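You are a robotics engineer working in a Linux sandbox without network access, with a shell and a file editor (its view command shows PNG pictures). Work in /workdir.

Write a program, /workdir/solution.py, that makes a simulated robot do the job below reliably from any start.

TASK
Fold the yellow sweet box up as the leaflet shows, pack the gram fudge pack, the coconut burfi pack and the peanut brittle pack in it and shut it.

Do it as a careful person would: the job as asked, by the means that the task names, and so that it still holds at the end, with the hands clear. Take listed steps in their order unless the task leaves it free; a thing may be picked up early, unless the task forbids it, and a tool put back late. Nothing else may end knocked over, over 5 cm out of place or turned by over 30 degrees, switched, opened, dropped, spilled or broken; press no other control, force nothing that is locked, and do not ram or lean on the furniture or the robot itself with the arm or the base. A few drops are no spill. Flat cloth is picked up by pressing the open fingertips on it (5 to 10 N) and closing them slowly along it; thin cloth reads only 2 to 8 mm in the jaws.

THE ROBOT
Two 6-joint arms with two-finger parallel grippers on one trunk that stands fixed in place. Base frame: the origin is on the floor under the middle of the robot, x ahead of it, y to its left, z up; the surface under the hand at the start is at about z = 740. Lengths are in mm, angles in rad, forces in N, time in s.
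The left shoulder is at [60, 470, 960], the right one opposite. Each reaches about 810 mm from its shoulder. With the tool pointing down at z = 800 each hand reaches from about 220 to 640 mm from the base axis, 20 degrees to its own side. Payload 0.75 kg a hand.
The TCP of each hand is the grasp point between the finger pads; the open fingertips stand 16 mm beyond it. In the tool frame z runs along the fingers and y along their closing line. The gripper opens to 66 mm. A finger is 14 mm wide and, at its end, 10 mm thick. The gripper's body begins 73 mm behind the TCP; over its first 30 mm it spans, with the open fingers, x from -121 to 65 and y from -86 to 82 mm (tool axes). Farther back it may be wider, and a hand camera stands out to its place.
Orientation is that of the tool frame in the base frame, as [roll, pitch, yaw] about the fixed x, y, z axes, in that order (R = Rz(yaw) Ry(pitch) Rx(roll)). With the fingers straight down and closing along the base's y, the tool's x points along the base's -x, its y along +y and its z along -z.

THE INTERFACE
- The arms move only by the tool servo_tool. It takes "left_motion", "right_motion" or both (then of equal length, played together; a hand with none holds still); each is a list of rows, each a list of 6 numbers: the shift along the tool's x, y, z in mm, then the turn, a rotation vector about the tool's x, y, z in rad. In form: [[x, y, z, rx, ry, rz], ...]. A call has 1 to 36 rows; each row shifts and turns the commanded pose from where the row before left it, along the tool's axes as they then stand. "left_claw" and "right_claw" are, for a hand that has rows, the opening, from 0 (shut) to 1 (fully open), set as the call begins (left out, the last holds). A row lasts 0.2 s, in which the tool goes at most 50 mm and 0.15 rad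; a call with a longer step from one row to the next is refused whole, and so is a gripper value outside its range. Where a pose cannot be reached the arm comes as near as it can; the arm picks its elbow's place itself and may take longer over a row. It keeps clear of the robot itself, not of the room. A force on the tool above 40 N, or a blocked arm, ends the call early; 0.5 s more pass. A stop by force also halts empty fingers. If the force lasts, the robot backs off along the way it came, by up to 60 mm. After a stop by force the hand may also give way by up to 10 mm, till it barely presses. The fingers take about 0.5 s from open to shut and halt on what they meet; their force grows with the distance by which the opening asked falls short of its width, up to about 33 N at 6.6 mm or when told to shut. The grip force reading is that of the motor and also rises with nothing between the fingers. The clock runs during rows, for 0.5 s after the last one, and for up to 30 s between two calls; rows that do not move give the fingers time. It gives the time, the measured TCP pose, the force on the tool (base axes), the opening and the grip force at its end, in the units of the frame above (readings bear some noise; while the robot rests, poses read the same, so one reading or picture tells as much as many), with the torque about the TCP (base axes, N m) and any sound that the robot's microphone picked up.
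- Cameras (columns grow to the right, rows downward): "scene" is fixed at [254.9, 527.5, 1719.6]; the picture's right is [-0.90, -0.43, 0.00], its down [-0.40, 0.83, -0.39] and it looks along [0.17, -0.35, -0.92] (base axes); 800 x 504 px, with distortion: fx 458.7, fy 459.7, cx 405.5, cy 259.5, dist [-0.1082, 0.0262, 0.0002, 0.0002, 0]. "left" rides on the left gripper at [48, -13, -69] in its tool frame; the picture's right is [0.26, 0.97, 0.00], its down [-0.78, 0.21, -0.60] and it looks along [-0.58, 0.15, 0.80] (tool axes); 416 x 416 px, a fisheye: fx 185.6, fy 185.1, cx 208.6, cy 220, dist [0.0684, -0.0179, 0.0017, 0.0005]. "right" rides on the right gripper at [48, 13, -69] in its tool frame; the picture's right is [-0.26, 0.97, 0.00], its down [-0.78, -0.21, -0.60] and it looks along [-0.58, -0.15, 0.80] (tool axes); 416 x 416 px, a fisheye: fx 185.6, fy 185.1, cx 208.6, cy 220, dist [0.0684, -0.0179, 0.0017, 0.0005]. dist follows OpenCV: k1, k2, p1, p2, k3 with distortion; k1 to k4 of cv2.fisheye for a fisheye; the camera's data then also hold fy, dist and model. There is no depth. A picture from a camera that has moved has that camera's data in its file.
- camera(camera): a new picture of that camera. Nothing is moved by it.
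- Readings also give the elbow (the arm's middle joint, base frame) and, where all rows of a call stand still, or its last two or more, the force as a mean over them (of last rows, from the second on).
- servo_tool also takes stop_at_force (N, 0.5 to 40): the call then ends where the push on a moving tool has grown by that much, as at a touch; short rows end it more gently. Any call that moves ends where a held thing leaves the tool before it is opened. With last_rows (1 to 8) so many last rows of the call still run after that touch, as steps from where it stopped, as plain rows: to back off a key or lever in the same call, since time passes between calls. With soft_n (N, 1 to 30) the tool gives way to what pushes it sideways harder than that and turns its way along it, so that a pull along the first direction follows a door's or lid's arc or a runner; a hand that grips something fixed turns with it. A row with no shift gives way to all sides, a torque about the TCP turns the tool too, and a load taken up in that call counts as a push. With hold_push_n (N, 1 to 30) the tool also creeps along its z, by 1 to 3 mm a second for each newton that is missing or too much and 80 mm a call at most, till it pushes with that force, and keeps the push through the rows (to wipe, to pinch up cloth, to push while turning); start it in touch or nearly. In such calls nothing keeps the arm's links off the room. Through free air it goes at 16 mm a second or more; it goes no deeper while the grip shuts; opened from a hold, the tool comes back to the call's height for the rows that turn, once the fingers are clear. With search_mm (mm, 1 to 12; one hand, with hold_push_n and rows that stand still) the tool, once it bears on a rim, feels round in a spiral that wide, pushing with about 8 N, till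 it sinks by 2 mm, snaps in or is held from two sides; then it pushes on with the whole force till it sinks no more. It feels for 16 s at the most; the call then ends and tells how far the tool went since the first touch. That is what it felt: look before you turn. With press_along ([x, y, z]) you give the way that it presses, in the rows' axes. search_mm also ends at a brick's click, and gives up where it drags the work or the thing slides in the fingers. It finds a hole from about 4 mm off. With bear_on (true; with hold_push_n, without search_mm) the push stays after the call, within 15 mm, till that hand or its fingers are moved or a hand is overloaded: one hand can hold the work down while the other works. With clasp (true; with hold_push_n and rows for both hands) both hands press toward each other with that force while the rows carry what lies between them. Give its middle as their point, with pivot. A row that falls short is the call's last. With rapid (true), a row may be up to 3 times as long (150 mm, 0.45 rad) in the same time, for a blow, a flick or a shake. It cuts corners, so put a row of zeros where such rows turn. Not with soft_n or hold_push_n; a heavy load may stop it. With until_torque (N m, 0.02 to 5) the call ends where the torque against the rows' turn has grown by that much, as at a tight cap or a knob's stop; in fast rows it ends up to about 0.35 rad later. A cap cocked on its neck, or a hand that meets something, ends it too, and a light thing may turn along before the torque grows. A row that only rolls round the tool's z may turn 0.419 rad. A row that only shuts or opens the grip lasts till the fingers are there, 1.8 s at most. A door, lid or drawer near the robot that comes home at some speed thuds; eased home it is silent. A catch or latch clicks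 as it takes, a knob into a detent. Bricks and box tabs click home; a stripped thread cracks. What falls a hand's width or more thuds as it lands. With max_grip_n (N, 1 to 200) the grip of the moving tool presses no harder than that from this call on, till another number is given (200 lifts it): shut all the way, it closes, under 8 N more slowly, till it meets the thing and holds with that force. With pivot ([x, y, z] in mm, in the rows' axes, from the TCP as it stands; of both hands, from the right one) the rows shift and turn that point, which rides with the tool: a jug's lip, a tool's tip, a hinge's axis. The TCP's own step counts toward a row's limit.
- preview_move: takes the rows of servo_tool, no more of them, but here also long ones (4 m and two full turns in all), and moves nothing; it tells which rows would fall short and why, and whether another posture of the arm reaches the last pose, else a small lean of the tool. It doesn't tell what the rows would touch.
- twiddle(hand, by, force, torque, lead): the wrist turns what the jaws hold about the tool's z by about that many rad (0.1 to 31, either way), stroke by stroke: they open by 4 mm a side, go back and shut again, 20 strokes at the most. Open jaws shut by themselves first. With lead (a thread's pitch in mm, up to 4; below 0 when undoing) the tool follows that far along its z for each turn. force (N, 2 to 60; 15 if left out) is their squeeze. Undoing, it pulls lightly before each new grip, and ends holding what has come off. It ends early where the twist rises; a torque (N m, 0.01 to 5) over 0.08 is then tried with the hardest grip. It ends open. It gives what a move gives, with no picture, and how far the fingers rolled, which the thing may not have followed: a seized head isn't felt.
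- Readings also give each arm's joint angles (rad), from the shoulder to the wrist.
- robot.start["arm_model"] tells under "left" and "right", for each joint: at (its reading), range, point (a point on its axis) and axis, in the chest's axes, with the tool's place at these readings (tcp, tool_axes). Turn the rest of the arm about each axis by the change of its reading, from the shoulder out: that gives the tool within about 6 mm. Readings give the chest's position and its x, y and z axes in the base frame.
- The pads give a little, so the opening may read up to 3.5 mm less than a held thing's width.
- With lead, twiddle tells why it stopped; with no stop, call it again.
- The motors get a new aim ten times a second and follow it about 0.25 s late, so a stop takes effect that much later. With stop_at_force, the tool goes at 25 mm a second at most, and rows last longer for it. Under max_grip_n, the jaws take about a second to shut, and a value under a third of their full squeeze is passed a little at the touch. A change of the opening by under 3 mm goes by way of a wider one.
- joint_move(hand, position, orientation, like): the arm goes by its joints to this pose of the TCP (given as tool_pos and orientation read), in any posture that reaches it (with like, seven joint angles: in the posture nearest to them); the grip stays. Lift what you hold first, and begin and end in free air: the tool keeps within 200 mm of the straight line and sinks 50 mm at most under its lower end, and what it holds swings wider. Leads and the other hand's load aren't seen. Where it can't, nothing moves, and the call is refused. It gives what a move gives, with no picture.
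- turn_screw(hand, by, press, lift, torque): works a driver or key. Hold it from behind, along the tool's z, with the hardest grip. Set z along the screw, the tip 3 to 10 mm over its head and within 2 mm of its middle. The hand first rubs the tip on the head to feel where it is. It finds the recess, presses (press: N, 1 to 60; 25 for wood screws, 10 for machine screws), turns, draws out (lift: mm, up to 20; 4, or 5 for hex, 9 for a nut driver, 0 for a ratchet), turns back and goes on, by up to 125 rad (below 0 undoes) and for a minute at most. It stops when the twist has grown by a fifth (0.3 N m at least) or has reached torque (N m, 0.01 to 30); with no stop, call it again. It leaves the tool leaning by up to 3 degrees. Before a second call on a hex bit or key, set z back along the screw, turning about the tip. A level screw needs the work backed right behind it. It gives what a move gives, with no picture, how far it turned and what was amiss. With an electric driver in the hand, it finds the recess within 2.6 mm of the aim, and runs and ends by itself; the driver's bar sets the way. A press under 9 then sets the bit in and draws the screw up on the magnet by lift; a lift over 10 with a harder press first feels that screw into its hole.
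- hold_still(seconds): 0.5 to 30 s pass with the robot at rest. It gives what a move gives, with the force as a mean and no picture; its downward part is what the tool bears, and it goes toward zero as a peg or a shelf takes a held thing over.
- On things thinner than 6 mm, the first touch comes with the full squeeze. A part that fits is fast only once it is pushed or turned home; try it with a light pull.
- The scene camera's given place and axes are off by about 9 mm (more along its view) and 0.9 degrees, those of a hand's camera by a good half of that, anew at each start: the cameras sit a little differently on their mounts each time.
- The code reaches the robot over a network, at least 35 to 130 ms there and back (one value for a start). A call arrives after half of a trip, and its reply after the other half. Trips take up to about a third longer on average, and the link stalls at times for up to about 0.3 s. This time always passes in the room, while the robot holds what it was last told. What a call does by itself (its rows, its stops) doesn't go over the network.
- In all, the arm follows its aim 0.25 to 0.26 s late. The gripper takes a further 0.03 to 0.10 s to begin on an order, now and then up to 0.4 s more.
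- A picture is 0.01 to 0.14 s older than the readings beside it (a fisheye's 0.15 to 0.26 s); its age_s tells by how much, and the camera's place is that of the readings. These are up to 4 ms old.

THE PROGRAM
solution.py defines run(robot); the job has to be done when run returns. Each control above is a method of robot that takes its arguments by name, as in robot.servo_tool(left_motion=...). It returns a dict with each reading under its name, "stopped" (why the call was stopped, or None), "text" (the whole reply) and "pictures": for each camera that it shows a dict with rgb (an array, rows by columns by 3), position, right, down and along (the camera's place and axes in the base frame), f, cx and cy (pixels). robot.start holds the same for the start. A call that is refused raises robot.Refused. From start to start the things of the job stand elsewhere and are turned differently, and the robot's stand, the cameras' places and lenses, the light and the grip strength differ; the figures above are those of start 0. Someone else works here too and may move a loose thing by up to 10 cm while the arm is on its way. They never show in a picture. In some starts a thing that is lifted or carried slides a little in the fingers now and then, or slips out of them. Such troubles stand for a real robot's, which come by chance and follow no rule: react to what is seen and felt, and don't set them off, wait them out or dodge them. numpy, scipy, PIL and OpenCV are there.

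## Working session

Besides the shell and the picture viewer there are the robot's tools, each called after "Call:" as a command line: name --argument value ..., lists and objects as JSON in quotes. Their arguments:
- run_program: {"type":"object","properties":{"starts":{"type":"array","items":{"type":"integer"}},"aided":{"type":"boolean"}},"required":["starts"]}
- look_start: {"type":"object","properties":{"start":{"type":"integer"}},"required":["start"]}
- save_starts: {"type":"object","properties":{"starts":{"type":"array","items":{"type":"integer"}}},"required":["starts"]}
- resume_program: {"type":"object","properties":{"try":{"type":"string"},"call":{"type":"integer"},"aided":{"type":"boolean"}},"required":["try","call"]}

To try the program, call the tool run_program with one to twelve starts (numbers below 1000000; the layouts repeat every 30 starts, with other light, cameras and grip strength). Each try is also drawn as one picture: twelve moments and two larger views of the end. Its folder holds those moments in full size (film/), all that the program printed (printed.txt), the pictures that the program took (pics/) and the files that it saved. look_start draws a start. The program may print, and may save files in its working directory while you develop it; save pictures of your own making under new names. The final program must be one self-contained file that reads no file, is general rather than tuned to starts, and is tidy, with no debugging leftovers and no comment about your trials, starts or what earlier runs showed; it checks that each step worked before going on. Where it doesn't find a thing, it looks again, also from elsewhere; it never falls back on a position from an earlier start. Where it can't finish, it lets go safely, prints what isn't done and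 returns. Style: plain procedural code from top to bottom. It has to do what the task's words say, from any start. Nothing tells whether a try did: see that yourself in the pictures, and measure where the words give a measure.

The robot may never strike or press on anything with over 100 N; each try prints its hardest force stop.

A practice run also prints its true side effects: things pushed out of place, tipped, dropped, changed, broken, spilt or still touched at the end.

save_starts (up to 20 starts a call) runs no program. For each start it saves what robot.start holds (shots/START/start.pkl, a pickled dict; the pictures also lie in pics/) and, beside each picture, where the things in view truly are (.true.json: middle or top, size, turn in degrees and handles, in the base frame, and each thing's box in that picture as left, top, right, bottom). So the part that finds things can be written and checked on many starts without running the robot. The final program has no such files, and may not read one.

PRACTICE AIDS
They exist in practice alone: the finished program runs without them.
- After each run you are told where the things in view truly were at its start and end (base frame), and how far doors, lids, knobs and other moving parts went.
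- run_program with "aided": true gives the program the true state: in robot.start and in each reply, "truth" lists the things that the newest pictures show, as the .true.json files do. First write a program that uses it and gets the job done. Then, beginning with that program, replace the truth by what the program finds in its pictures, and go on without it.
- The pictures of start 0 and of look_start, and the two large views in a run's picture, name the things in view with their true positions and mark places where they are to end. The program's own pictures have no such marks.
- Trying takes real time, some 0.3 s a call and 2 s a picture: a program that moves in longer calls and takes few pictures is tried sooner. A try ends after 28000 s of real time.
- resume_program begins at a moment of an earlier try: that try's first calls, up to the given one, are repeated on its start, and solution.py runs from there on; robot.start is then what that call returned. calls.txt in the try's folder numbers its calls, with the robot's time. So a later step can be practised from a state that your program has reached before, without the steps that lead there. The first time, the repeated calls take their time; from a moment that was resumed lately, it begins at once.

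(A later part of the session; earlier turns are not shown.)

```bash
cd /workdir; cat src/e_track.py; cat dev/h.py
```

```text
# ---------------------------------------------------------------- following the box in pictures

def describe_panels():
    """A map of the flat blank's panels, each panel's outline, and points along all cut edges and creases."""
    chart, outlines, edges = np.full((700, 700), -1, np.int16), [], []
    for i, name in enumerate(NAMES):
        corners = PANELS[name][3]
        cv2.fillPoly(chart, [np.round(corners[:, ::-1] + 350).astype(np.int32)], i)
        outlines.append(np.vstack([np.linspace(a, b, int(np.linalg.norm(b - a) / 20) + 1, endpoint=False)
                                   for a, b in zip(corners, np.roll(corners, -1, 0))]))
    for i, name in enumerate(NAMES):
        corners = PANELS[name][3]
        for point, tangent, out in zip(*edge_samples(np.vstack([corners, corners[:1]]), 5.0)):
            beyond = chart[tuple(np.round(point + 2 * out + 350).astype(int)[:2])]
            if beyond < 0 or PANELS[NAMES[beyond]][0] != name:
                edges.append([*point[:2], CARD / 2, 1, *tangent, 0, i, beyond >= 0 and NAMES[beyond] == PANELS[name][0]])
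    slots = [[x, s * y, CARD / 2, 1, 0, 1, 0, 0, 0, 0] for x in (-90.5, 90.5) for s in (-1, 1) for y in range(21, 43, 4)]
    edges = np.array(edges + slots)
    owners = np.concatenate([[i] * len(outline) for i, outline in enumerate(outlines)])
    rim = np.column_stack([np.vstack(outlines), np.tile([CARD / 2, 1], (len(owners), 1))])
    return chart, (rim, owners), edges[:, :4], edges[:, 4:8], edges[:, 8].astype(int), edges[:, 9] > 0


CHART, RIM, EDGE_POINT, EDGE_TANGENT, EDGE_PANEL, EDGE_IS_CREASE = describe_panels()


def state_poses(state):
    """The panels' poses for a state: the box's x, y and yaw, then the angle of each crease."""
    return panel_poses(flat_pose(*state[:3]), state[3:])


def placed(poses, points, owners):
    return np.einsum("nij,nj->ni", poses[owners, :3], points)


def in_sight(eye, poses, points):
    """Which points no panel hides from the eye."""
    axes, origins = poses[1:, :3, :3], poses[1:, None, :3, 3]
    ends, start = (points - origins) @ axes, (eye - origins) @ axes
    share = (CARD / 2 - start[..., 2]) / (ends[..., 2] - start[..., 2] + 1e-9)
    hit = np.clip(start[..., :2] + share[..., None] * (ends - start)[..., :2] + 350.5, 0, 699).astype(int)
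    on_panel = CHART[hit[..., 0], hit[..., 1]] == np.arange(1, len(poses))[:, None]
    return ~np.any(on_panel & (share > 0) & (share < 0.992), axis=0)


def edge_strength(yellow, shade):
    """How much seven samples, a pixel apart across a line, look like the card's border, cut edge or crease."""
    border = np.abs(yellow[2] - yellow[4]) / 0.45 * (np.abs(yellow[0] - yellow[6]) > 0.4)
    line = np.maximum((np.minimum(shade[1], shade[5]) - shade[3]) / 0.1, (np.minimum(yellow[1], yellow[5]) - yellow[3]) / 0.25)
    step = np.abs(shade[2] - shade[4]) / 0.20
    return np.maximum(border, np.maximum(line, step) * (np.minimum(yellow[0], yellow[6]) > 0.45))


def add_evidence(picture):
    """Adds to a picture where there is card, and how well each pixel fits an edge in each of eight directions."""
    votes = card_votes(picture["smooth"])
    hidden = cv2.dilate(cv2.erode((votes == 0).astype(np.uint8), np.ones((4, 4))), np.ones((10, 10))) > 0
    picture.update(camera=camera_of(picture), votes=votes * ~hidden, hidden=hidden,
                   shade=np.log(picture["smooth"][..., 1] + 15), edges=[])
    grid = np.moveaxis(np.indices(votes.shape, np.float32)[::-1], 0, -1)
    for a in np.arange(8) * 22.5:
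        normal = np.float32([cosd(a), sind(a)])
        kernel = cv2.warpAffine(np.outer([0, 1, 1, 1, 1, 1, 0], np.eye(7)[3]), cv2.getRotationMatrix2D((3, 3), -a, 1), (7, 7))
        scans = [[cv2.remap(smooth, grid + k * normal, None, cv2.INTER_LINEAR) for k in range(-3, 4)]
                 for smooth in (cv2.filter2D(picture[key], -1, kernel / kernel.sum()) for key in ("yellow", "shade"))]
        strength = cv2.GaussianBlur(cv2.dilate(np.minimum(edge_strength(*scans), 1), np.ones((2, 2))), (0, 0), 0.8)
        picture["edges"].append((strength - 0.35) * ~hidden)
    picture["edges"] = np.array(picture["edges"])
    return picture


def edges_in(picture, state, poses):
    """The edge points that the picture should show: their numbers, pixels and normals."""
    points, camera = placed(poses, EDGE_POINT, EDGE_PANEL), picture["camera"]
    pixels = project(picture, camera, points)
    inside = np.all((pixels > 4) & (pixels < np.array(picture["votes"].shape[::-1]) - 5), axis=1)
    sharp = ~EDGE_IS_CREASE | (np.abs(state[EDGE_PANEL + 2]) > 15)
    chosen = np.flatnonzero(inside & sharp)
    chosen = chosen[in_sight(camera[:3, 3], poses, points[chosen])]
    along = project(picture, camera, points[chosen] + placed(poses, EDGE_TANGENT[chosen], EDGE_PANEL[chosen])) - pixels[chosen]
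    return chosen, pixels[chosen], along[:, ::-1] * (1, -1) / (np.linalg.norm(along, axis=1, keepdims=True) + 1e-9)


def silhouette(picture, poses):
    mask = np.zeros(picture["votes"].shape, np.uint8)
    corners = np.round(16 * project(picture, picture["camera"], placed(poses, *RIM))).astype(np.int32)
    for i in range(len(NAMES)):
        cv2.fillPoly(mask, [corners[RIM[1] == i]], 1, shift=4)
    return mask


def likeness(pictures, state, with_edges=True):
    """How well a state explains the pictures."""
    poses, score = state_poses(state), 0.0
    for picture in pictures:
        mask = silhouette(picture, poses)
        score += cv2.mean(picture["votes"], mask)[0] * cv2.countNonZero(mask) / 15
        if with_edges:
            _, pixels, normals = edges_in(picture, state, poses)
            way = np.round(np.arctan2(normals[:, 1], normals[:, 0]) * 8 / np.pi).astype(int) % 8
            x, y = np.round(pixels).astype(int).T
            once = np.unique((x // 3 * 1000 + y // 3) * 4 + way // 2, return_index=True)[1]
            score += picture["edges"][way[once], y[once], x[once]].sum()
    return score


def sharpen(pictures, state, expected, spread, reach):
    """Fits the state to the edges that lie within reach (pixels) of where it puts them."""
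    poses, places, views = state_poses(state), np.arange(-reach, reach + 0.01, 0.5), []
    for picture in pictures:
        chosen, pixels, normals = edges_in(picture, state, poses)
        across = (np.arange(-3, 4)[:, None, None] + places)[..., None] * normals[:, None]
        scans = [np.mean([sample(picture[key], pixels[:, None] + across + k * normals[:, None, ::-1] * (1, -1))
                          for k in (-1.5, 0, 1.5)], 0) for key in ("yellow", "shade")]
        shift, height, good = peaks(edge_strength(*scans) * (1 - 0.3 * (places / reach) ** 2), places)
        pixels = pixels + normals * shift[:, None]
        good &= (height > 0.5) & (sample(picture["hidden"].astype(np.float32), pixels) == 0)
        views.append((picture, chosen[good], pixels[good], normals[good]))

    def misses(x):
        poses = state_poses(x)
        return np.concatenate([edge_misses(p, p["camera"], placed(poses, EDGE_POINT[c], EDGE_PANEL[c]), *found)
                               for p, c, *found in views] + [(x - state) / 20, 2 * (x - expected) / spread])

    return least_squares(misses, state, loss="cauchy", f_scale=0.4 * reach, max_nfev=6).x


def track(pictures, box, folds, worked):
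    """Finds the box's place and the angles of its creases, starting from what is expected.

    Worked holds the angles expected of the creases that have just been worked on."""
    before = np.r_[box[:2, 3], yaw_of(box), [folds[name] for name in CREASES]]
    expected = np.r_[before[:3], [worked.get(name, folds[name]) for name in CREASES]]
    spread = np.r_[[300, 300, 100], [0.5 if name in world["locked"] else 3 if "top" in name else 40 if name in worked else 8
                                     for name in CREASES]]
    units = dict(zip(CREASES, np.eye(len(before))[3:]))
    ways = [(units[name], name in worked) for name in CREASES if name not in world["locked"] and "top" not in name]
    ways += [(units[a] - units[b], True) for a, b in (("back", "lid"), ("left outer", "left inner"), ("right outer", "right inner"))
             if a in worked]

    def score(state):
        sunk = max(0, TABLE - 3 - placed(state_poses(state), *RIM)[:, 2].min())
        return likeness(pictures, state) - 4 * np.log1p(((state - expected) / spread) ** 2).sum() - 5 * sunk

    def scan(state, way, span, step):
        return max((state + way * d for d in sorted(np.arange(-span, span + 0.1, step), key=abs)), key=score)

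    starts = [climb(lambda s: likeness(pictures, s, False), s, (16, 5)) for s in (expected, before)[:1 + bool(worked)]]
    results = []
    for state in [expected] + [climb(score, s, (3, 1)) for s in starts]:
        for way, wide in sorted(ways, key=lambda w: not w[1]):
            state = scan(state, way, 60 if wide else 24, 3)
        results.append(sharpen(pictures, state, expected, spread, 3))
    state = max(results, key=score)
    for way, _ in ways:
        state = scan(state, way, 12, 2)
    for reach in (3, 2):
        state = sharpen(pictures, state, expected, spread, reach)
    return state


def agreement(pictures, state):
    """The share of the box, as modelled and as seen, on which model and pictures agree."""
    both = either = 1
    for picture in pictures:
        mask = silhouette(picture, state_poses(state)) > 0
        near = cv2.dilate(np.uint8(mask), np.ones((41, 41))) > 0
        both += np.sum(mask & (picture["votes"] > 0))
        either += np.sum(mask & (picture["votes"] != 0) | near & (picture["votes"] > 0))
    return both / either if both > 3000 else 0.0


def search_box(pictures, state):
    """Looks for the box all round the place where it should have been."""
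    shifts = np.stack(np.meshgrid(*[np.arange(-120, 121, 40)] * 2, np.arange(-180, 180, 20)), -1).reshape(-1, 3)
    states = sorted((np.r_[state[:3] + shift, state[3:]] for shift in shifts), key=lambda s: -likeness(pictures, s, False))
    states = [climb(lambda s: likeness(pictures, s, False), s, (16, 5)) for s in states[:6]]
    return flat_pose(*max(states, key=lambda s: likeness(pictures, s))[:3])


def facing():
    """1 while the box's lid is away from the robot, -1 when the box is turned round."""
    return 1.0 if world["box"][0, 1] > 0 else -1.0


def named(part):
    """A panel's full name; without a side, that on the side of the left hand."""
    return part if part in PANELS else ("left " if facing() > 0 else "right ") + part


def angle(part):
    return world["fold"][named(part)]


def viewpoint(x, y, z, inward, lidward):
    """The left hand over a point of the box, given as if the box's left side faced it, and tilted by two angles."""
    yaw = np.clip(wrap(yaw_of(world["box"]) + 90 * (1 - facing())), -118, -62)
    frame = flat_pose(*np.clip(world["box"][:2, 3], (300, 150), (490, 440)), yaw)
    along = (np.tan(np.radians(inward)), facing() * np.tan(np.radians(lidward)), -1)
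    q = joints_for("left", frame @ tool_at((x, facing() * y, z), tool_axes(along, (0, -1, 0))))
    q[5] += 2 * np.pi * (q[5] < -2)
    return forward("left", np.clip(q, JOINT_LOW + 0.12, JOINT_HIGH - 0.12))


def stand_by():
    swing("left", viewpoint(-85, -75, 200, 0, 15), grip=OPENING)


def look_round(higher):
    """Pictures of the box from above and from its side."""
    flat = angle("back") < 30
    stand_by()
    pictures = []
    for p in (viewpoint(-70, 40 if flat else -75, 205 + higher, 8, 17), viewpoint(-205, 110 if flat else 20, 180 + higher, 33, 0)):
        swing("left", p, grip=OPENING)
        pictures.append(add_evidence(look("left")))
    stand_by()
    realign()
    return pictures


def observe(**expected):
    """Looks at the box and notes its place and angles. Names the creases just worked on and their expected angles."""
    worked = {named(name.replace("_", " ")): a for name, a in expected.items()}
    world["locked"] -= set(worked)
    before = dict(world["fold"])
    world["fold"].update(worked)
    for higher in (0, 40, 70):
        pictures, box = look_round(higher), world["box"]
        state = track(pictures, box, before, worked)
        if agreement(pictures, state) < 0.8:
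            other = track(pictures, search_box(pictures, state), before, worked)
            state = max(state, other, key=lambda s: agreement(pictures, s))
        if agreement(pictures, state) > 0.6:
            world.update(box=flat_pose(*state[:3]), fold=dict(zip(CREASES, state[3:])))
            if agreement(pictures, state) > 0.75 and np.linalg.norm((world["box"] - box)[:2, 3]) < 60:
                return pictures
    raise Trouble("the box is no longer recognised")


# ---------------------------------------------------------------- finding the packs

PACKS = ("gram fudge", "coconut burfi", "peanut brittle")
PACK = np.array([95.0, 42.0, 18.0])
PACK_HEIGHT = TABLE + 12
CORNERS = np.array([(x, y, z) for z in (0.5, -0.5) for x, y in ((-0.5, -0.5), (0.5, -0.5), (0.5, 0.5), (-0.5, 0.5))])


def pack_colour(picture, name):
    """How much each pixel has the pack's colour (orange, pink or green), judged against the wood of the table."""
    def chroma(rgb):
        return np.log((rgb[..., ::2] + 10) / (rgb[..., 1:2] + 10))

    table = top_view(picture, picture["smooth"], np.arange(280, 620, 8.0), np.arange(-220, 560, 8.0))
    wood = table[(table[..., 0] > 80) & (yellowness(table) < 0.3) & (table[..., 0] > 1.25 * table[..., 2])]
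    if len(wood) < 50:
        return np.zeros_like(picture["bright"])
    red, blue = np.moveaxis(chroma(picture["smooth"]) - np.median(chroma(wood), 0), -1, 0)
    colour = {"gram fudge": np.minimum((red - 0.04) / 0.12, (-blue - 0.05) / 0.2) * (picture["yellow"] < 0.45),
              "coconut burfi": np.minimum((red + blue - 0.15) / 0.25, (blue - 0.1) / 0.1),
              "peanut brittle": np.minimum((-red - 0.27) / 0.15, (0.2 - blue) / 0.1)}[name]
    return cv2.morphologyEx(np.clip(colour, 0, 1) * (picture["bright"] > 45), cv2.MORPH_CLOSE, np.ones((3, 3)))


def pack_fit(pictures, colours, pack, on_outline=6.0):
    """How much of its colour a pack's outline encloses, and how sharply the colour ends there."""
    total = 0.0
    for picture, colour in zip(pictures, colours):
        hull = cv2.convexHull(np.float32(project(picture, camera_of(picture), apply(pack, CORNERS * PACK))))[:, 0]
        mask = cv2.fillConvexPoly(np.zeros(colour.shape, np.uint8), np.int32(16 * hull), 255, cv2.LINE_AA, 4)
        total += np.vdot(mask, colour) / 255
        for a, b in zip(hull, np.roll(hull, -1, 0)):
            line, out = np.linspace(a, b, 20), 2 * unit(b - a)[::-1] * (1, -1)
            total += on_outline * np.linalg.norm(b - a) * (sample(colour, line - out) - sample(colour, line + out)).mean()
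    return total


def lengthwise_shift(pictures, colours, pack):
    """How far along its length the pack lies from where it is thought to be."""
    shifts = sorted(range(-24, 25, 2), key=abs)
    return max(shifts, key=lambda shift: pack_fit(pictures, colours, pack @ pose((shift, 0, 0))))


def find_pack(pictures, name, near=None):
    """Searches the table, or the part of it near a pose, for a pack. Returns its pose, or None."""
    colours = [pack_colour(picture, name) for picture in pictures]
    xs, ys = np.arange(180, 740, 3.0), np.arange(-330, 620, 3.0)
    if near is not None:
        xs, ys = near[:2, 3:] + np.arange(-150, 150, 3.0)
    view = sum(top_view(p, np.dstack([colour, np.float32((p["bright"] > 75) & (p["yellow"] < 0.45))]), xs, ys, PACK_HEIGHT + 5)
               for p, colour in zip(pictures, colours))
    *place, score = match_shape(view[..., 0] / np.maximum(view[..., 1], 1.3), xs, ys, (CORNERS * PACK)[:4, :2], range(0, 180, 10))
    if score < 0.2:
        return None
    place = climb(lambda s: pack_fit(pictures, colours, flat_pose(*s, PACK_HEIGHT), 0), np.array(place), (4, 2))
    place[:2] += lengthwise_shift(pictures, colours, flat_pose(*place, PACK_HEIGHT)) * np.array([cosd(place[2]), sind(place[2])])
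    return flat_pose(*climb(lambda s: pack_fit(pictures, colours, flat_pose(*s, PACK_HEIGHT)), place, (2, 1)), PACK_HEIGHT)


def find_packs(names):
    """Looks over the table, from one place after another, until these packs are found."""
    pictures = [look("scene")]
    for hand, positions in (("right", [(380, -150, 1000), (450, -260, 1000)]), ("left", [(340, 170, 1040), (330, 400, 1080)])):
        for position in positions:
            swing(hand, downward(hand, position, 18 * (hand == "right")), grip=OPENING)
            pictures.append(look(hand))
        if hand == "right":
            park(hand)
        found = {name: find_pack(pictures, name) for name in names}
        if all(pack is not None for pack in found.values()):
            return found
    raise Trouble("a pack was not found")


# ---------------------------------------------------------------- practice harness
import pickle, time, os, re, traceback
np.set_printoptions(precision=1, suppress=True, linewidth=220)
TR = {}; DEV = {'obs': 0}
def log(*a, **k):
    with open('log.txt', 'a') as f: print(*a, file=f, **k)
def short(n): return n.replace('yellow sweet box', 'box').replace('box ', '')
SKIP = ('f', 'where', 'trace', 'play', 'run', '<module>', '<lambda>', 'repeat', 'move', 'fold_box', 'job', 'dev_observe', 'dev_find', 'dev_survey', 'dev_wrap', '<dictcomp>', '<listcomp>')
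def where():
    return '>'.join(f.name for f in traceback.extract_stack() if f.filename.endswith('solution.py') and f.name not in SKIP)
def force(h): return np.array(world['reply'][h + '_ft_force'])
def trace(n, k, rep):
    world['reply'] = rep
    with open('trace.txt', 'a') as f:
        for h in HANDS:
            if h + '_motion' not in k: continue
            B = world['box']
            print(n, h[0], where(), len(k[h + '_motion']), 'tip', apply(inverse(B) @ true_pose(h), (0, 0, 16)), 'miss', (true_pose(h) - aimed_pose(h))[:3, 3] @ B[:3, :3], 'F', force(h) @ B[:3, :3], 'g', gap(h), angles(n - 1, True) if 'box' in TR else '', file=f)
class Counting:
    def __init__(s, r): s.r = r; s.n = 0; s.start = r.start; s.Refused = r.Refused; s.note(r.start)
    def note(s, rep):
        for t in rep.get('truth', []) or []: TR[short(t['name'])] = dict(t, n=s.n)
    def __getattr__(s, name):
        def f(**k):
            rep = getattr(s.r, name)(**k); s.n += 1; s.note(rep)
            if name == 'servo_tool' and 'box' in world: trace(s.n, k, rep)
            if rep.get('stopped'): log('  STOP', s.n, re.sub(r'stopped in |the commanded.*|\(the readings.*','',rep['stopped'])[:110], where())
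            odd = [k for k in rep if not re.match(r'(time|left_|right_|chest|left joints|right joints|stopped|truth|text|pictures|taken|stops so far)', k)]
            if odd: log('  KEY', s.n, [(k, str(rep[k])[:60]) for k in odd], where())
            return rep
        return f
def abbr(k): return ''.join(w[0] for w in k.split()) if k != 'lid' else k
def tbox():
    b = TR['box']; return flat_pose(b['centre'][0], b['centre'][1], b['yaw'])
def ebox(): return world['bias'] @ tbox()
def tname(n):
    side, _, rest = n.partition(' ')
    if n in ('front', 'back'): return n + ' wall'
    if n == 'tuck': return 'tuck flap'
    if n == 'lid': return n
    return side + ' ' + {'outer': 'outer wall', 'top': 'wall top', 'inner': 'inner wall', 'wing': 'lid wing'}.get(rest, rest)
def angles(n, fresh_only=False):
    s = ' '.join('%s=%.0f%s' % (abbr(k), TR[tname(k)]['now'], '' if TR[tname(k)]['n'] > n else '?') for k in CREASES if tname(k) in TR and abs(TR[tname(k)]['now']) > 2.5 and (TR[tname(k)]['n'] > n or not fresh_only))
    b = TR['box']; return s + (' | box %s yaw %s tilt %s' % ([int(v) for v in b['centre']], int(b['yaw']), b['tilt']) if b['n'] > n else '')
def save(name):
    w = {k: v for k, v in world.items() if k not in ('robot',)}
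    w['reply'] = {k: v for k, v in w['reply'].items() if k != 'pictures'}
    pickle.dump((w, TR, world['robot'].n, DEV), open('ck_%s.pkl' % name, 'wb'))
def load(robot, run, name):
    w, tr, n, dev = pickle.load(open('/workdir/runs/%s/ck_%s.pkl' % (run, name), 'rb'))
    world.update(w); TR.update(tr); DEV.update(dev); world['robot'] = Counting(robot); world['robot'].n = n
    if 'left_tool_pos' in robot.start:
        log('resume diff', np.array(robot.start['left_tool_pos']) - w['reply']['left_tool_pos'], np.array(robot.start['right_tool_pos']) - w['reply']['right_tool_pos'])
def bare(p): return {k: v for k, v in p.items() if k not in ('smooth', 'bright', 'yellow', 'votes', 'hidden', 'shade', 'edges', 'camera')}
def calib(): return {k: world[k] for k in ('offset', 'mount', 'shoulder')}
real_observe, real_find, real_survey, real_track, real_run, real_calibrate = observe, find_pack, survey, track, run, calibrate
def track(pictures, box, folds, worked):
    t = time.process_time(); s = real_track(pictures, box, folds, worked)
    DEV['tracks'].append('%.2f' % agreement(pictures, s)); DEV['cpu'] = time.process_time() - t
    DEV['last'] = dict(pics=[bare(p) for p in pictures], start=box, before=dict(folds), worked=dict(worked), locked=set(world['locked']), state=s, cal=calib())
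    return s
def dev_observe(**expected):
    n0 = world['robot'].n; DEV['tracks'] = []; DEV['obs'] += 1; box0 = world['box']
    try:
        return real_observe(**expected)
    finally:
        B = world['box']; F = world['fold']; txt = ''; o = dict(DEV.pop('last', {}), where=where())
        fresh = {n: TR.get(tname(n), {}).get('n', -1) > n0 for n in CREASES}; true = {n: TR.get(tname(n), {}).get('now', 0.0) for n in CREASES}
        if 'box' in TR and 'bias' in world:
            T = ebox(); o.update(box=T, fold=true, fresh=fresh, tilt=TR['box']['tilt'])
            txt = 'ERR %.0f %.0f %.0f' % (*(B - T)[:2, 3], wrap(yaw_of(B) - yaw_of(T))) + ''.join(' %s=%.0f/%.0f' % (abbr(k), F[k], true[k]) for k in CREASES if fresh[k] and abs(F[k] - true[k]) > 5.5) + (' TILT %s' % TR['box']['tilt'] if TR['box']['tilt'] > 1 else '')
        pickle.dump(o, open('obs_%02d.pkl' % DEV['obs'], 'wb'))
        log('%02d' % DEV['obs'], 'c%d' % world['robot'].n, 't%d' % world['reply']['time'], where().split('>')[-1], '(%.0f %.0f %.0f)' % (*B[:2, 3], yaw_of(B)),
            ' '.join('%s=%.0f' % (abbr(k), F[k]) for k in CREASES if k not in world['locked'] and abs(F[k]) > 3), 'A', ','.join(DEV['tracks']), txt)
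        save('%02d' % DEV['obs'])
def dev_find(pictures, name, near=None):
    p = real_find(pictures, name, near); t = TR.get(name + ' pack'); txt = ''
    if t and p is not None and 'bias' in world:
        T = world['bias'] @ flat_pose(*t['centre'][:2], t['yaw'], t['centre'][2])
        txt = 'ERR %.0f %.0f %.0f z %.0f tilt %s%s' % (*(p - T)[:2, 3], wrap(2 * (yaw_of(p) - yaw_of(T))) / 2, t['centre'][2], t['tilt'], '' if t['n'] > world['robot'].n - 6 else ' (old)')
    DEV['packs'] = DEV.get('packs', 0) + 1
    pickle.dump(dict(pics=[bare(q) for q in pictures], name=name, near=near, found=p, cal=calib(), truth=t, bias=world.get('bias'), box=world.get('box'), fold=world.get('fold')), open('pk_%02d.pkl' % DEV['packs'], 'wb'))
    log('  pack%02d' % DEV['packs'], 'c%d' % world['robot'].n, where().split('>')[-1], name.split()[0], None if p is None else '(%.0f %.0f %.0f)' % (*p[:2, 3], yaw_of(p)), txt)
    return p
real_shift = lengthwise_shift
def lengthwise_shift(pictures, colours, pack):
    s = real_shift(pictures, colours, pack)
    if pack[2, 3] > 800:
        DEV['held'] = DEV.get('held', 0) + 1
        t = [(np.linalg.norm(v['centre'] - pack[:3, 3]), k) for k, v in TR.items() if k.endswith(' pack')]
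        true = apply(inverse(pack) @ world['bias'], TR[min(t)[1]]['centre']) if t and 'bias' in world else None
        log('  held c%d' % world['robot'].n, s, 'true', true)
        pickle.dump(dict(pics=[bare(q) for q in pictures], pack=pack, cal=calib(), true=true, s=s), open('held_%02d.pkl' % DEV['held'], 'wb'))
    return s
def calibrate(pictures, fingers):
    pickle.dump(dict(pics=[bare(p) for p in pictures], fingers=[(bare(p), e) for p, e in fingers], world={k: world[k] for k in ('place', 'given', 'mount', 'offset', 'shoulder')}), open('cal.pkl', 'wb'))
    t = time.process_time(); r = real_calibrate(pictures, fingers)
    log('cal', {k: r.count(k) for k in set(r)}, 'cpu %.0f' % (time.process_time() - t), 'L', np.degrees(world['offset']['left']), 'R', np.degrees(world['offset']['right']))
    return r
def dev_survey():
    real_survey()
    if 'box' in TR:
        world['bias'] = flat_pose(*world['place']) @ inverse(tbox())
        log('place', world['place'], 'edge', world['edge'], 'leaflet', world['leaflet'], 'basket', world['basket'], 'true', TR['box']['centre'], TR['box']['yaw'])
observe, find_pack, survey = dev_observe, dev_find, dev_survey
def run(robot):
    try:
        real_run(Counting(robot))
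    except Exception:
        log(traceback.format_exc()); raise
    log('END c%d t%d' % (world['robot'].n, world['reply']['time']), angles(-1) if 'box' in TR else '')
def job(*steps):
    try:
        for s in steps: s()
    except Trouble as t:
        log('TROUBLE', t); print('TROUBLE', t)
    except Exception:
        log(traceback.format_exc()); raise
    log('END c%d t%d' % (world['robot'].n, world['reply']['time']), angles(-1) if 'box' in TR else '')
```

```bash
cd /workdir; for s in 10 4 1 13 17 51 25 16 6 26 14 19; do echo "== $s"; ./sl 064_start$s; echo; done; python3 dev/rolls.py 064_start25 064_start6 064_start14 064_start19 064_start4 064_start1 064_start13 064_start17 064_start51 064_start16 064_start26
```

```text
== 10
(265 sl h lift_wing of_back [STOP178] sl [STOP207] sl [STOP233] sl [STOP259] sl [STOP287] sl sl [STOP351] sl [STOP380] sl sl END c429 t650 b=84 lbe=-37 lw=-4 rbe=-39 | box [412, 376, 741] yaw -99 tilt 0

== 4
(312 sl h lift_wing of_back sl sl sl sl sl h lift_front of_front sl h fi fi LF RF n_front CT [STOP513] ROLL seat fi carry h fi fi LF RF CT [STOP707] ROLL seat fi carry pack_box pack_box pack_box bend_tuck shut_lid END c975 t1889 f=85 b=91 lid=91 t=88 lo=90 lt=94 li=85 lfe=90 lbe=90 lw=92 ro=90 rt=90 ri=90 rfe=90 rbe=90 rw=92 | box [426, 350, 741] yaw -67 tilt 0

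== 1
(346 sl sl sl h lift_wing of_back sl sl sl sl h lift_front of_front fi fi LF RF n_front CT [STOP493] ROLL seat fi carry h fi fi LF RF CT [STOP684] [STOP685] ROLL seat fi carry pack_box pack_box pack_box bend_tuck shut_lid END c951 t1836 f=85 b=91 lid=91 t=89 lo=90 lt=95 li=84 lfe=90 lbe=90 lw=90 ro=90 rt=92 ri=88 rfe=90 rbe=90 rw=89 | box [432, 359, 741] yaw -64 tilt 0

== 13
(349 sl h lift_wing of_back sl sl sl h lift_front of_front fi fi LF RF n_front CT [STOP414] [STOP417] ROLL seat fi carry h fi fi LF RF CT [STOP608] ROLL seat fi carry pack_box pack_box pack_box bend_tuck shut_lid END c878 t1769 f=85 b=91 lid=91 t=88 lo=90 lt=95 li=84 lfe=90 lbe=90 lw=93 ro=90 rt=93 ri=86 rfe=90 rbe=90 rw=92 | box [420, 367, 741] yaw -66 tilt 0

== 17
[STOP4] (265 sl h lift_wing of_back sl sl h lift_front of_front fi fi LF RF n_front CT ROLL seat fi carry h fi fi LF RF CT ROLL seat fi carry pack_box pack_box pack_box fi bend_tuck shut_lid END c860 t1774 f=85 b=91 lid=91 t=88 lo=90 lt=95 li=84 lfe=90 lbe=90 lw=94 ro=90 rt=93 ri=86 rfe=90 rbe=90 rw=92 | box [389, 343, 741] yaw -63 tilt 0

== 51
(283 sl sl h lift_wing of_back sl sl h lift_front of_front fi fi LF RF n_front CT [STOP409] [STOP411] ROLL seat fi carry h fi fi LF RF CT [STOP596] ROLL h seat fi carry pack_box pack_box pack_box bend_tuck shut_lid END c886 t1815 f=85 b=91 lid=91 t=89 lo=90 lt=95 li=84 lfe=90 lbe=90 lw=92 ro=90 rt=94 ri=86 rfe=90 rbe=90 rw=89 | box [429, 354, 741] yaw -65 tilt 0

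== 25
(363 sl sl h lift_wing of_back [STOP201] sl sl sl h lift_front of_front fi fi LF LF RF n_front CT [STOP460] [STOP462] [STOP465] ROLL n_front CT [STOP536] [STOP539] [STOP540] ROLL n_front CT [STOP611] ROLL n_front CT [STOP683] [STOP686] ROLL END c718 t1290 f=83 b=83 lid=-3 lo=53 lt=35 li=74 lfe=88 lbe=87 lw=-3 rbe=-33 | box [472, 318, 741] yaw -93 tilt 0

== 16
(416 sl h lift_wing of_back sl sl h lift_front of_front sl h fi fi LF RF n_front CT [STOP438] [STOP453] ROLL seat fi carry h fi fi LF LF h RF CT ROLL seat fi carry pack_box pack_box pack_box bend_tuck shut_lid END c969 t1857 f=86 b=91 lid=91 t=88 lo=90 lt=95 li=84 lfe=90 lbe=90 lw=90 ro=90 rt=93 ri=86 rfe=90 rbe=90 rw=89 | box [428, 359, 741] yaw -63 tilt 0

== 6
(422 sl sl sl sl sl h lift_wing of_back sl sl h lift_front of_front fi fi LF RF n_front CT [STOP513] [STOP515] [STOP518] ROLL n_front CT ROLL n_front CT [STOP651] [STOP666] ROLL CT ROLL END c741 t1334 f=85 b=86 lid=-5 lo=58 lt=33 li=74 lfe=88 lbe=89 lw=-4 ro=-3 rbe=-31 | box [423, 268, 743] yaw -86 tilt 1

== 26
(348 sl sl h lift_wing of_back [STOP203] sl sl sl h lift_front of_front sl h of_front fi fi LF RF n_front CT [STOP501] ROLL seat fi carry h fi fi LF RF CT [STOP696] ROLL seat fi carry pack_box pack_box pack_box fi bend_tuck shut_lid END c984 t1967 f=85 b=91 lid=91 t=88 lo=90 lt=95 li=84 lfe=90 lbe=90 lw=91 ro=90 rt=93 ri=86 rfe=90 rbe=90 rw=89 | box [426, 359, 741] yaw -64 tilt 0

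== 14
(450 sl sl h lift_wing lift_wing of_back sl sl h lift_front of_front sl sl h fi fi LF LF RF n_front CT [STOP538] [STOP541] ROLL seat fi carry h fi fi LF RF CT [STOP732] [STOP734] ROLL h CT [STOP808] ROLL CT ROLL CT [STOP941] ROLL END c961 t1852 f=85 b=89 lid=-4 lo=90 lt=96 li=84 lfe=90 lbe=90 lw=90 ro=89 rt=34 ri=74 rfe=88 rbe=90 | box [351, 183, 741] yaw 63 tilt 0

== 19
(358 sl h lift_wing of_back sl sl h lift_front of_front fi fi LF RF n_front CT [STOP389] [STOP391] ROLL seat fi carry h fi fi LF RF CT ROLL CT ROLL CT h [STOP720] ROLL CT [STOP779] ROLL END c813 t1628 f=85 b=87 lid=-3 lo=90 lt=95 li=84 lfe=90 lbe=90 lw=88 ro=90 rt=37 ri=74 rfe=88 rbe=90 | box [354, 189, 741] yaw 65 tilt 0

start25 450 t/i 36/32 f84 35:60/56^1 38:62/59 31:64/69^1 31:65/72 28:62/84^1 28:62/87 28:59/98 20:59/107 20:59/108 7:60/119^2 7:60/119^3 7:60/120^1 7:60/120 7:60/119 7:61/119 7:61/119 8:61/118 8:62/118 8:62/118 8:62/117 8:63/117 7:62/118^1 => 53
start25 527 t/i 35/71 f84 37:36/73^1 32:28/93^1 33:41/94^1 30:42/100 32:44/100 30:44/109 33:46/111 21:49/115 20:50/114 7:56/123^1 7:57/123^1 7:57/122^1 7:58/122 7:58/121 7:58/121 7:59/121 7:59/121 7:59/120 8:59/120 7:60/120 8:60/120 8:59/121 => 53
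start25 600 t/i 34/74 f84 37:38/77^1 34:37/88 32:45/92 27:48/103 30:50/104 20:52/113 20:52/113 7:57/123^1 7:58/122^1 7:58/122^1 8:58/121 7:59/121 7:59/121 8:59/121 8:59/121 8:59/121 8:59/121 8:59/121 8:59/121 8:59/121^1 => 54
start25 674 t/i 35/74 f84 37:37/77^2 34:33/89 31:41/96 26:46/100^1 27:46/104 28:47/109 21:49/114 20:51/115 7:56/123^2 7:57/123^2 7:57/122^1 7:58/122 7:58/122 7:58/121 7:59/121 7:59/121 7:59/120 7:60/120 8:60/120 8:60/120 7:60/120^1 => 54
_start6 501 t/i 6/30 f72 37:17/91^1 35:13/109^1 33:16/110 31:19/111 31:20/111 28:24/114 25:28/116 25:32/115 9:52/123 12:55/118 11:56/118 => 58
_start6 567 t/i 28/72 f86 36:33/87 32:36/97^1 32:38/102 28:42/110 27:43/115 20:49/123 7:56/124^3 7:57/122^3 7:58/122^1 8:58/121 8:58/121 8:59/121 8:59/121 8:59/121 8:59/121 8:59/121 8:59/121 8:59/121 8:58/121^1 => 58
_start6 639 t/i 34/74 f86 37:37/82 33:40/92^1 30:42/99^1 26:45/107 26:47/112 20:48/118 20:48/120 7:56/123^2 7:58/122^3 7:58/122^2 7:58/121 7:58/121 7:59/121 8:59/121 7:59/121 7:59/121 7:59/121 7:59/121 8:59/121 8:58/121^1 => 90
_start6 699 t/i 33/74 f86 36:36/83 32:40/93^1 32:42/97 28:45/107 27:47/112^1 20:50/121^1 7:56/123^5 7:57/122^5 7:58/122^2 7:58/122^1 7:58/121 7:59/121 7:59/121 7:59/121 7:59/121 8:59/121 7:59/121 8:59/121 8:58/121^1 => 58
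start14 527 t/i 42/30 f86 35:69/50^2 34:73/49 30:77/56^1 31:84/55 27:91/57 27:94/62 22:95/68 20:93/72 7:71/109^2 7:71/109^2 7:72/109^1 7:72/108 7:72/108 7:73/107 8:76/105 8:81/99 8:83/97* 8:83/97 => 90
start14 724 t/i 28/40 f85 34:47/66^1 37:50/69 34:50/72 30:54/87 31:53/90 26:52/99 25:53/105 22:52/113 6:56/123 6:56/123 6:56/123 7:57/122 7:58/122 7:58/122 7:58/121 7:58/121 8:58/121 8:58/121 8:58/121 8:58/121 8:58/121^1 => 0
start14 799 t/i 32/73 f86 37:36/80^2 33:40/91^2 29:42/99^2 27:44/102^1 28:43/104 25:47/112 20:50/119 7:56/124 7:56/123 7:56/123 6:57/122 6:58/122 6:58/122 6:58/122 6:58/121 6:59/121 7:59/121 7:59/120 7:60/120 7:60/120 => 0
start14 857 t/i 32/74 f85 37:35/78^2 32:38/87^1 30:41/95^1 26:44/103^1 27:47/109 20:49/117 6:56/124 6:56/124^1 6:56/123 6:57/122 8:58/122 8:58/122 8:58/121 7:58/121 7:59/121 8:59/121 8:59/121 8:59/121 8:59/121^1 => 0
start14 916 t/i 32/74 f85 36:35/78^2 35:38/86^1 30:41/95^1 26:44/104 27:47/108 20:50/118 7:56/124 7:56/123^1 7:56/123 7:57/122 7:58/122 7:58/122 7:58/121 7:58/121 7:58/121 7:59/121 7:59/121 7:59/120 7:59/121 => 0
start19 379 t/i 44/32 f88 36:69/49^1 33:75/54^1 34:75/51 29:83/58^1 31:89/54 26:95/54 25:100/56 21:99/64^1 7:71/109^1 7:71/109^1 8:72/108^1 8:76/104 8:81/99 8:83/97* 8:83/97 => 90
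start19 573 t/i 29/40 f85 34:50/66^3 35:52/70^2 30:56/78^1 28:57/88 28:56/100 20:56/111 7:58/121 7:58/121 7:58/121 7:59/121 7:59/121 7:59/121 8:59/121 8:59/121 7:59/121 7:59/121 8:59/121 8:59/120 7:59/121^1 => 0
start19 631 t/i 31/73 f86 38:35/79^2 34:39/85^2 29:41/96^1 26:44/103 30:46/106 20:50/117 7:56/123^1 7:57/122^1 7:58/122 7:58/121 7:58/121 8:59/121 8:59/121 8:59/121 8:59/121 8:59/121 8:59/121 8:59/121 7:59/121^1 => 0
start19 707 t/i 32/73 f85 35:36/90^2 32:41/93^2 28:44/101^1 24:47/112 21:48/115 20:50/118 7:56/123 7:57/122^1 7:58/122 7:58/121 7:59/121 8:59/121 8:59/121 8:59/121 8:59/121 8:59/121 8:59/121 8:59/121 7:59/121^1 => 0
start19 768 t/i 31/74 f86 34:37/85^2 33:39/88^1 32:41/94^1 31:41/97 25:44/106 24:47/113 20:49/118 7:56/123 7:57/122^1 7:58/122 7:58/121 7:59/121 8:59/121 8:59/121 8:59/121 8:59/121 8:69/111 8:69/111 8:69/111 8:68/112^1 => 0
_start4 502 t/i 36/33 f85 35:59/51 35:64/55 31:70/64^1 31:72/63 28:83/66 28:90/66 20:91/75 7:71/109^1 7:71/109^1 7:71/109^1 7:71/109 7:71/109 7:71/109 8:84/97* 8:84/97^1 => 90
_start4 696 t/i 44/33 f85 37:67/45^2 35:73/51^1 30:79/57^1 31:83/55 28:88/56 26:96/59 20:96/68 7:71/110 7:71/110 7:71/110 7:71/109 7:78/102 7:79/101 7:81/99 7:83/97* 7:84/97 => 90
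_start1 480 t/i 43/31 f86 37:64/43 34:72/48 30:81/56 28:89/56 24:97/62 34:88/67 20:94/71^1 7:72/108^1 7:72/108^1 7:72/108^1 7:72/108 7:73/107 7:73/107 8:85/95* 8:85/95 => 90
_start1 671 t/i 45/32 f85 36:68/44^2 34:73/52^1 31:82/53^1 28:89/56 27:96/60 30:93/66 34:87/70 21:92/74^1 7:71/109^1 7:71/109^1 7:71/109 8:71/109 8:72/108 8:73/107 9:85/95* 8:85/95^1 => 90
start13 404 t/i 44/33 f86 35:61/45^1 35:54/59 30:68/68 31:69/67 26:76/76 25:80/81 23:80/84 20:81/86 8:71/110^1 7:71/110^1 7:70/110^1 7:70/110 7:70/110 7:71/110 7:71/109 7:71/109 7:72/108 7:72/108 7:73/107 8:83/97* 8:83/97 => 90
start13 595 t/i 49/27 f85 37:67/37^1 33:75/43^1 29:83/50 26:94/52 30:96/58 20:96/69 21:96/69^1 7:70/110^1 7:70/110^1 7:70/110 7:71/109 7:73/107 7:74/106 7:77/103 7:80/100 7:83/97* 7:83/97 => 90
start17 378 t/i 45/30 f88 37:66/40 34:74/44 23:88/58^1 26:94/53 30:99/56 22:101/62 7:71/109 7:71/109^1 7:71/109^1 7:72/108 7:72/108 7:73/107 7:75/105 8:84/96* 8:84/96^1 => 90
start17 569 t/i 47/31 f85 37:67/39 34:76/46^1 31:83/50 28:92/53 26:96/62 20:96/69 7:71/109 7:71/109 7:71/109 7:71/109 8:72/108 8:74/107 8:86/95* 8:86/95 => 90
start51 397 t/i 47/32 f89 35:68/43 37:73/46 34:81/49 29:92/55 30:96/54 27:101/54 21:100/62 21:99/65 7:70/110 7:71/110 7:71/109 7:72/108 8:75/105 8:82/98 8:83/97* 8:83/97 => 90
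start51 589 t/i 48/32 f85 35:74/49^3 35:78/48^3 35:80/49 31:85/55 27:93/59 27:97/61 22:98/65 8:71/109 8:71/109 8:77/103 8:84/96* 8:84/96 => 90
start16 427 t/i 34/34 f84 37:55/50 34:61/55 30:64/67^1 31:66/71 28:70/74 25:70/87 20:72/95 7:70/110^3 7:70/110^3 7:70/110^2 7:70/110 7:70/110 7:70/110 7:70/110 7:70/110 7:71/109 7:72/108 7:73/107 8:79/101 8:79/102^1 => 90
start16 663 t/i 46/35 f85 37:66/46^1 35:72/52^1 30:80/57^1 28:88/59 28:95/64 21:94/71 8:71/109 8:71/109^1 8:71/109 8:71/109 8:75/105 8:84/97* 8:84/97^1 => 90
start26 494 t/i 52/30 f88 37:75/41^2 34:80/42^2 34:84/44^1 32:88/47 32:96/48 27:101/56 22:100/62 7:71/109^1 7:71/109^1 7:72/109^1 7:72/108 7:73/107 8:76/104 8:82/98 8:83/98* 8:83/98 => 90
start26 686 t/i 42/32 f85 37:62/44^2 34:68/48^1 32:74/54^1 31:79/54 28:85/55 27:95/57 20:97/68 7:71/109 7:71/109 7:71/109 7:71/109 7:74/106 7:75/105 8:84/96* 8:84/96^1 => 90
```

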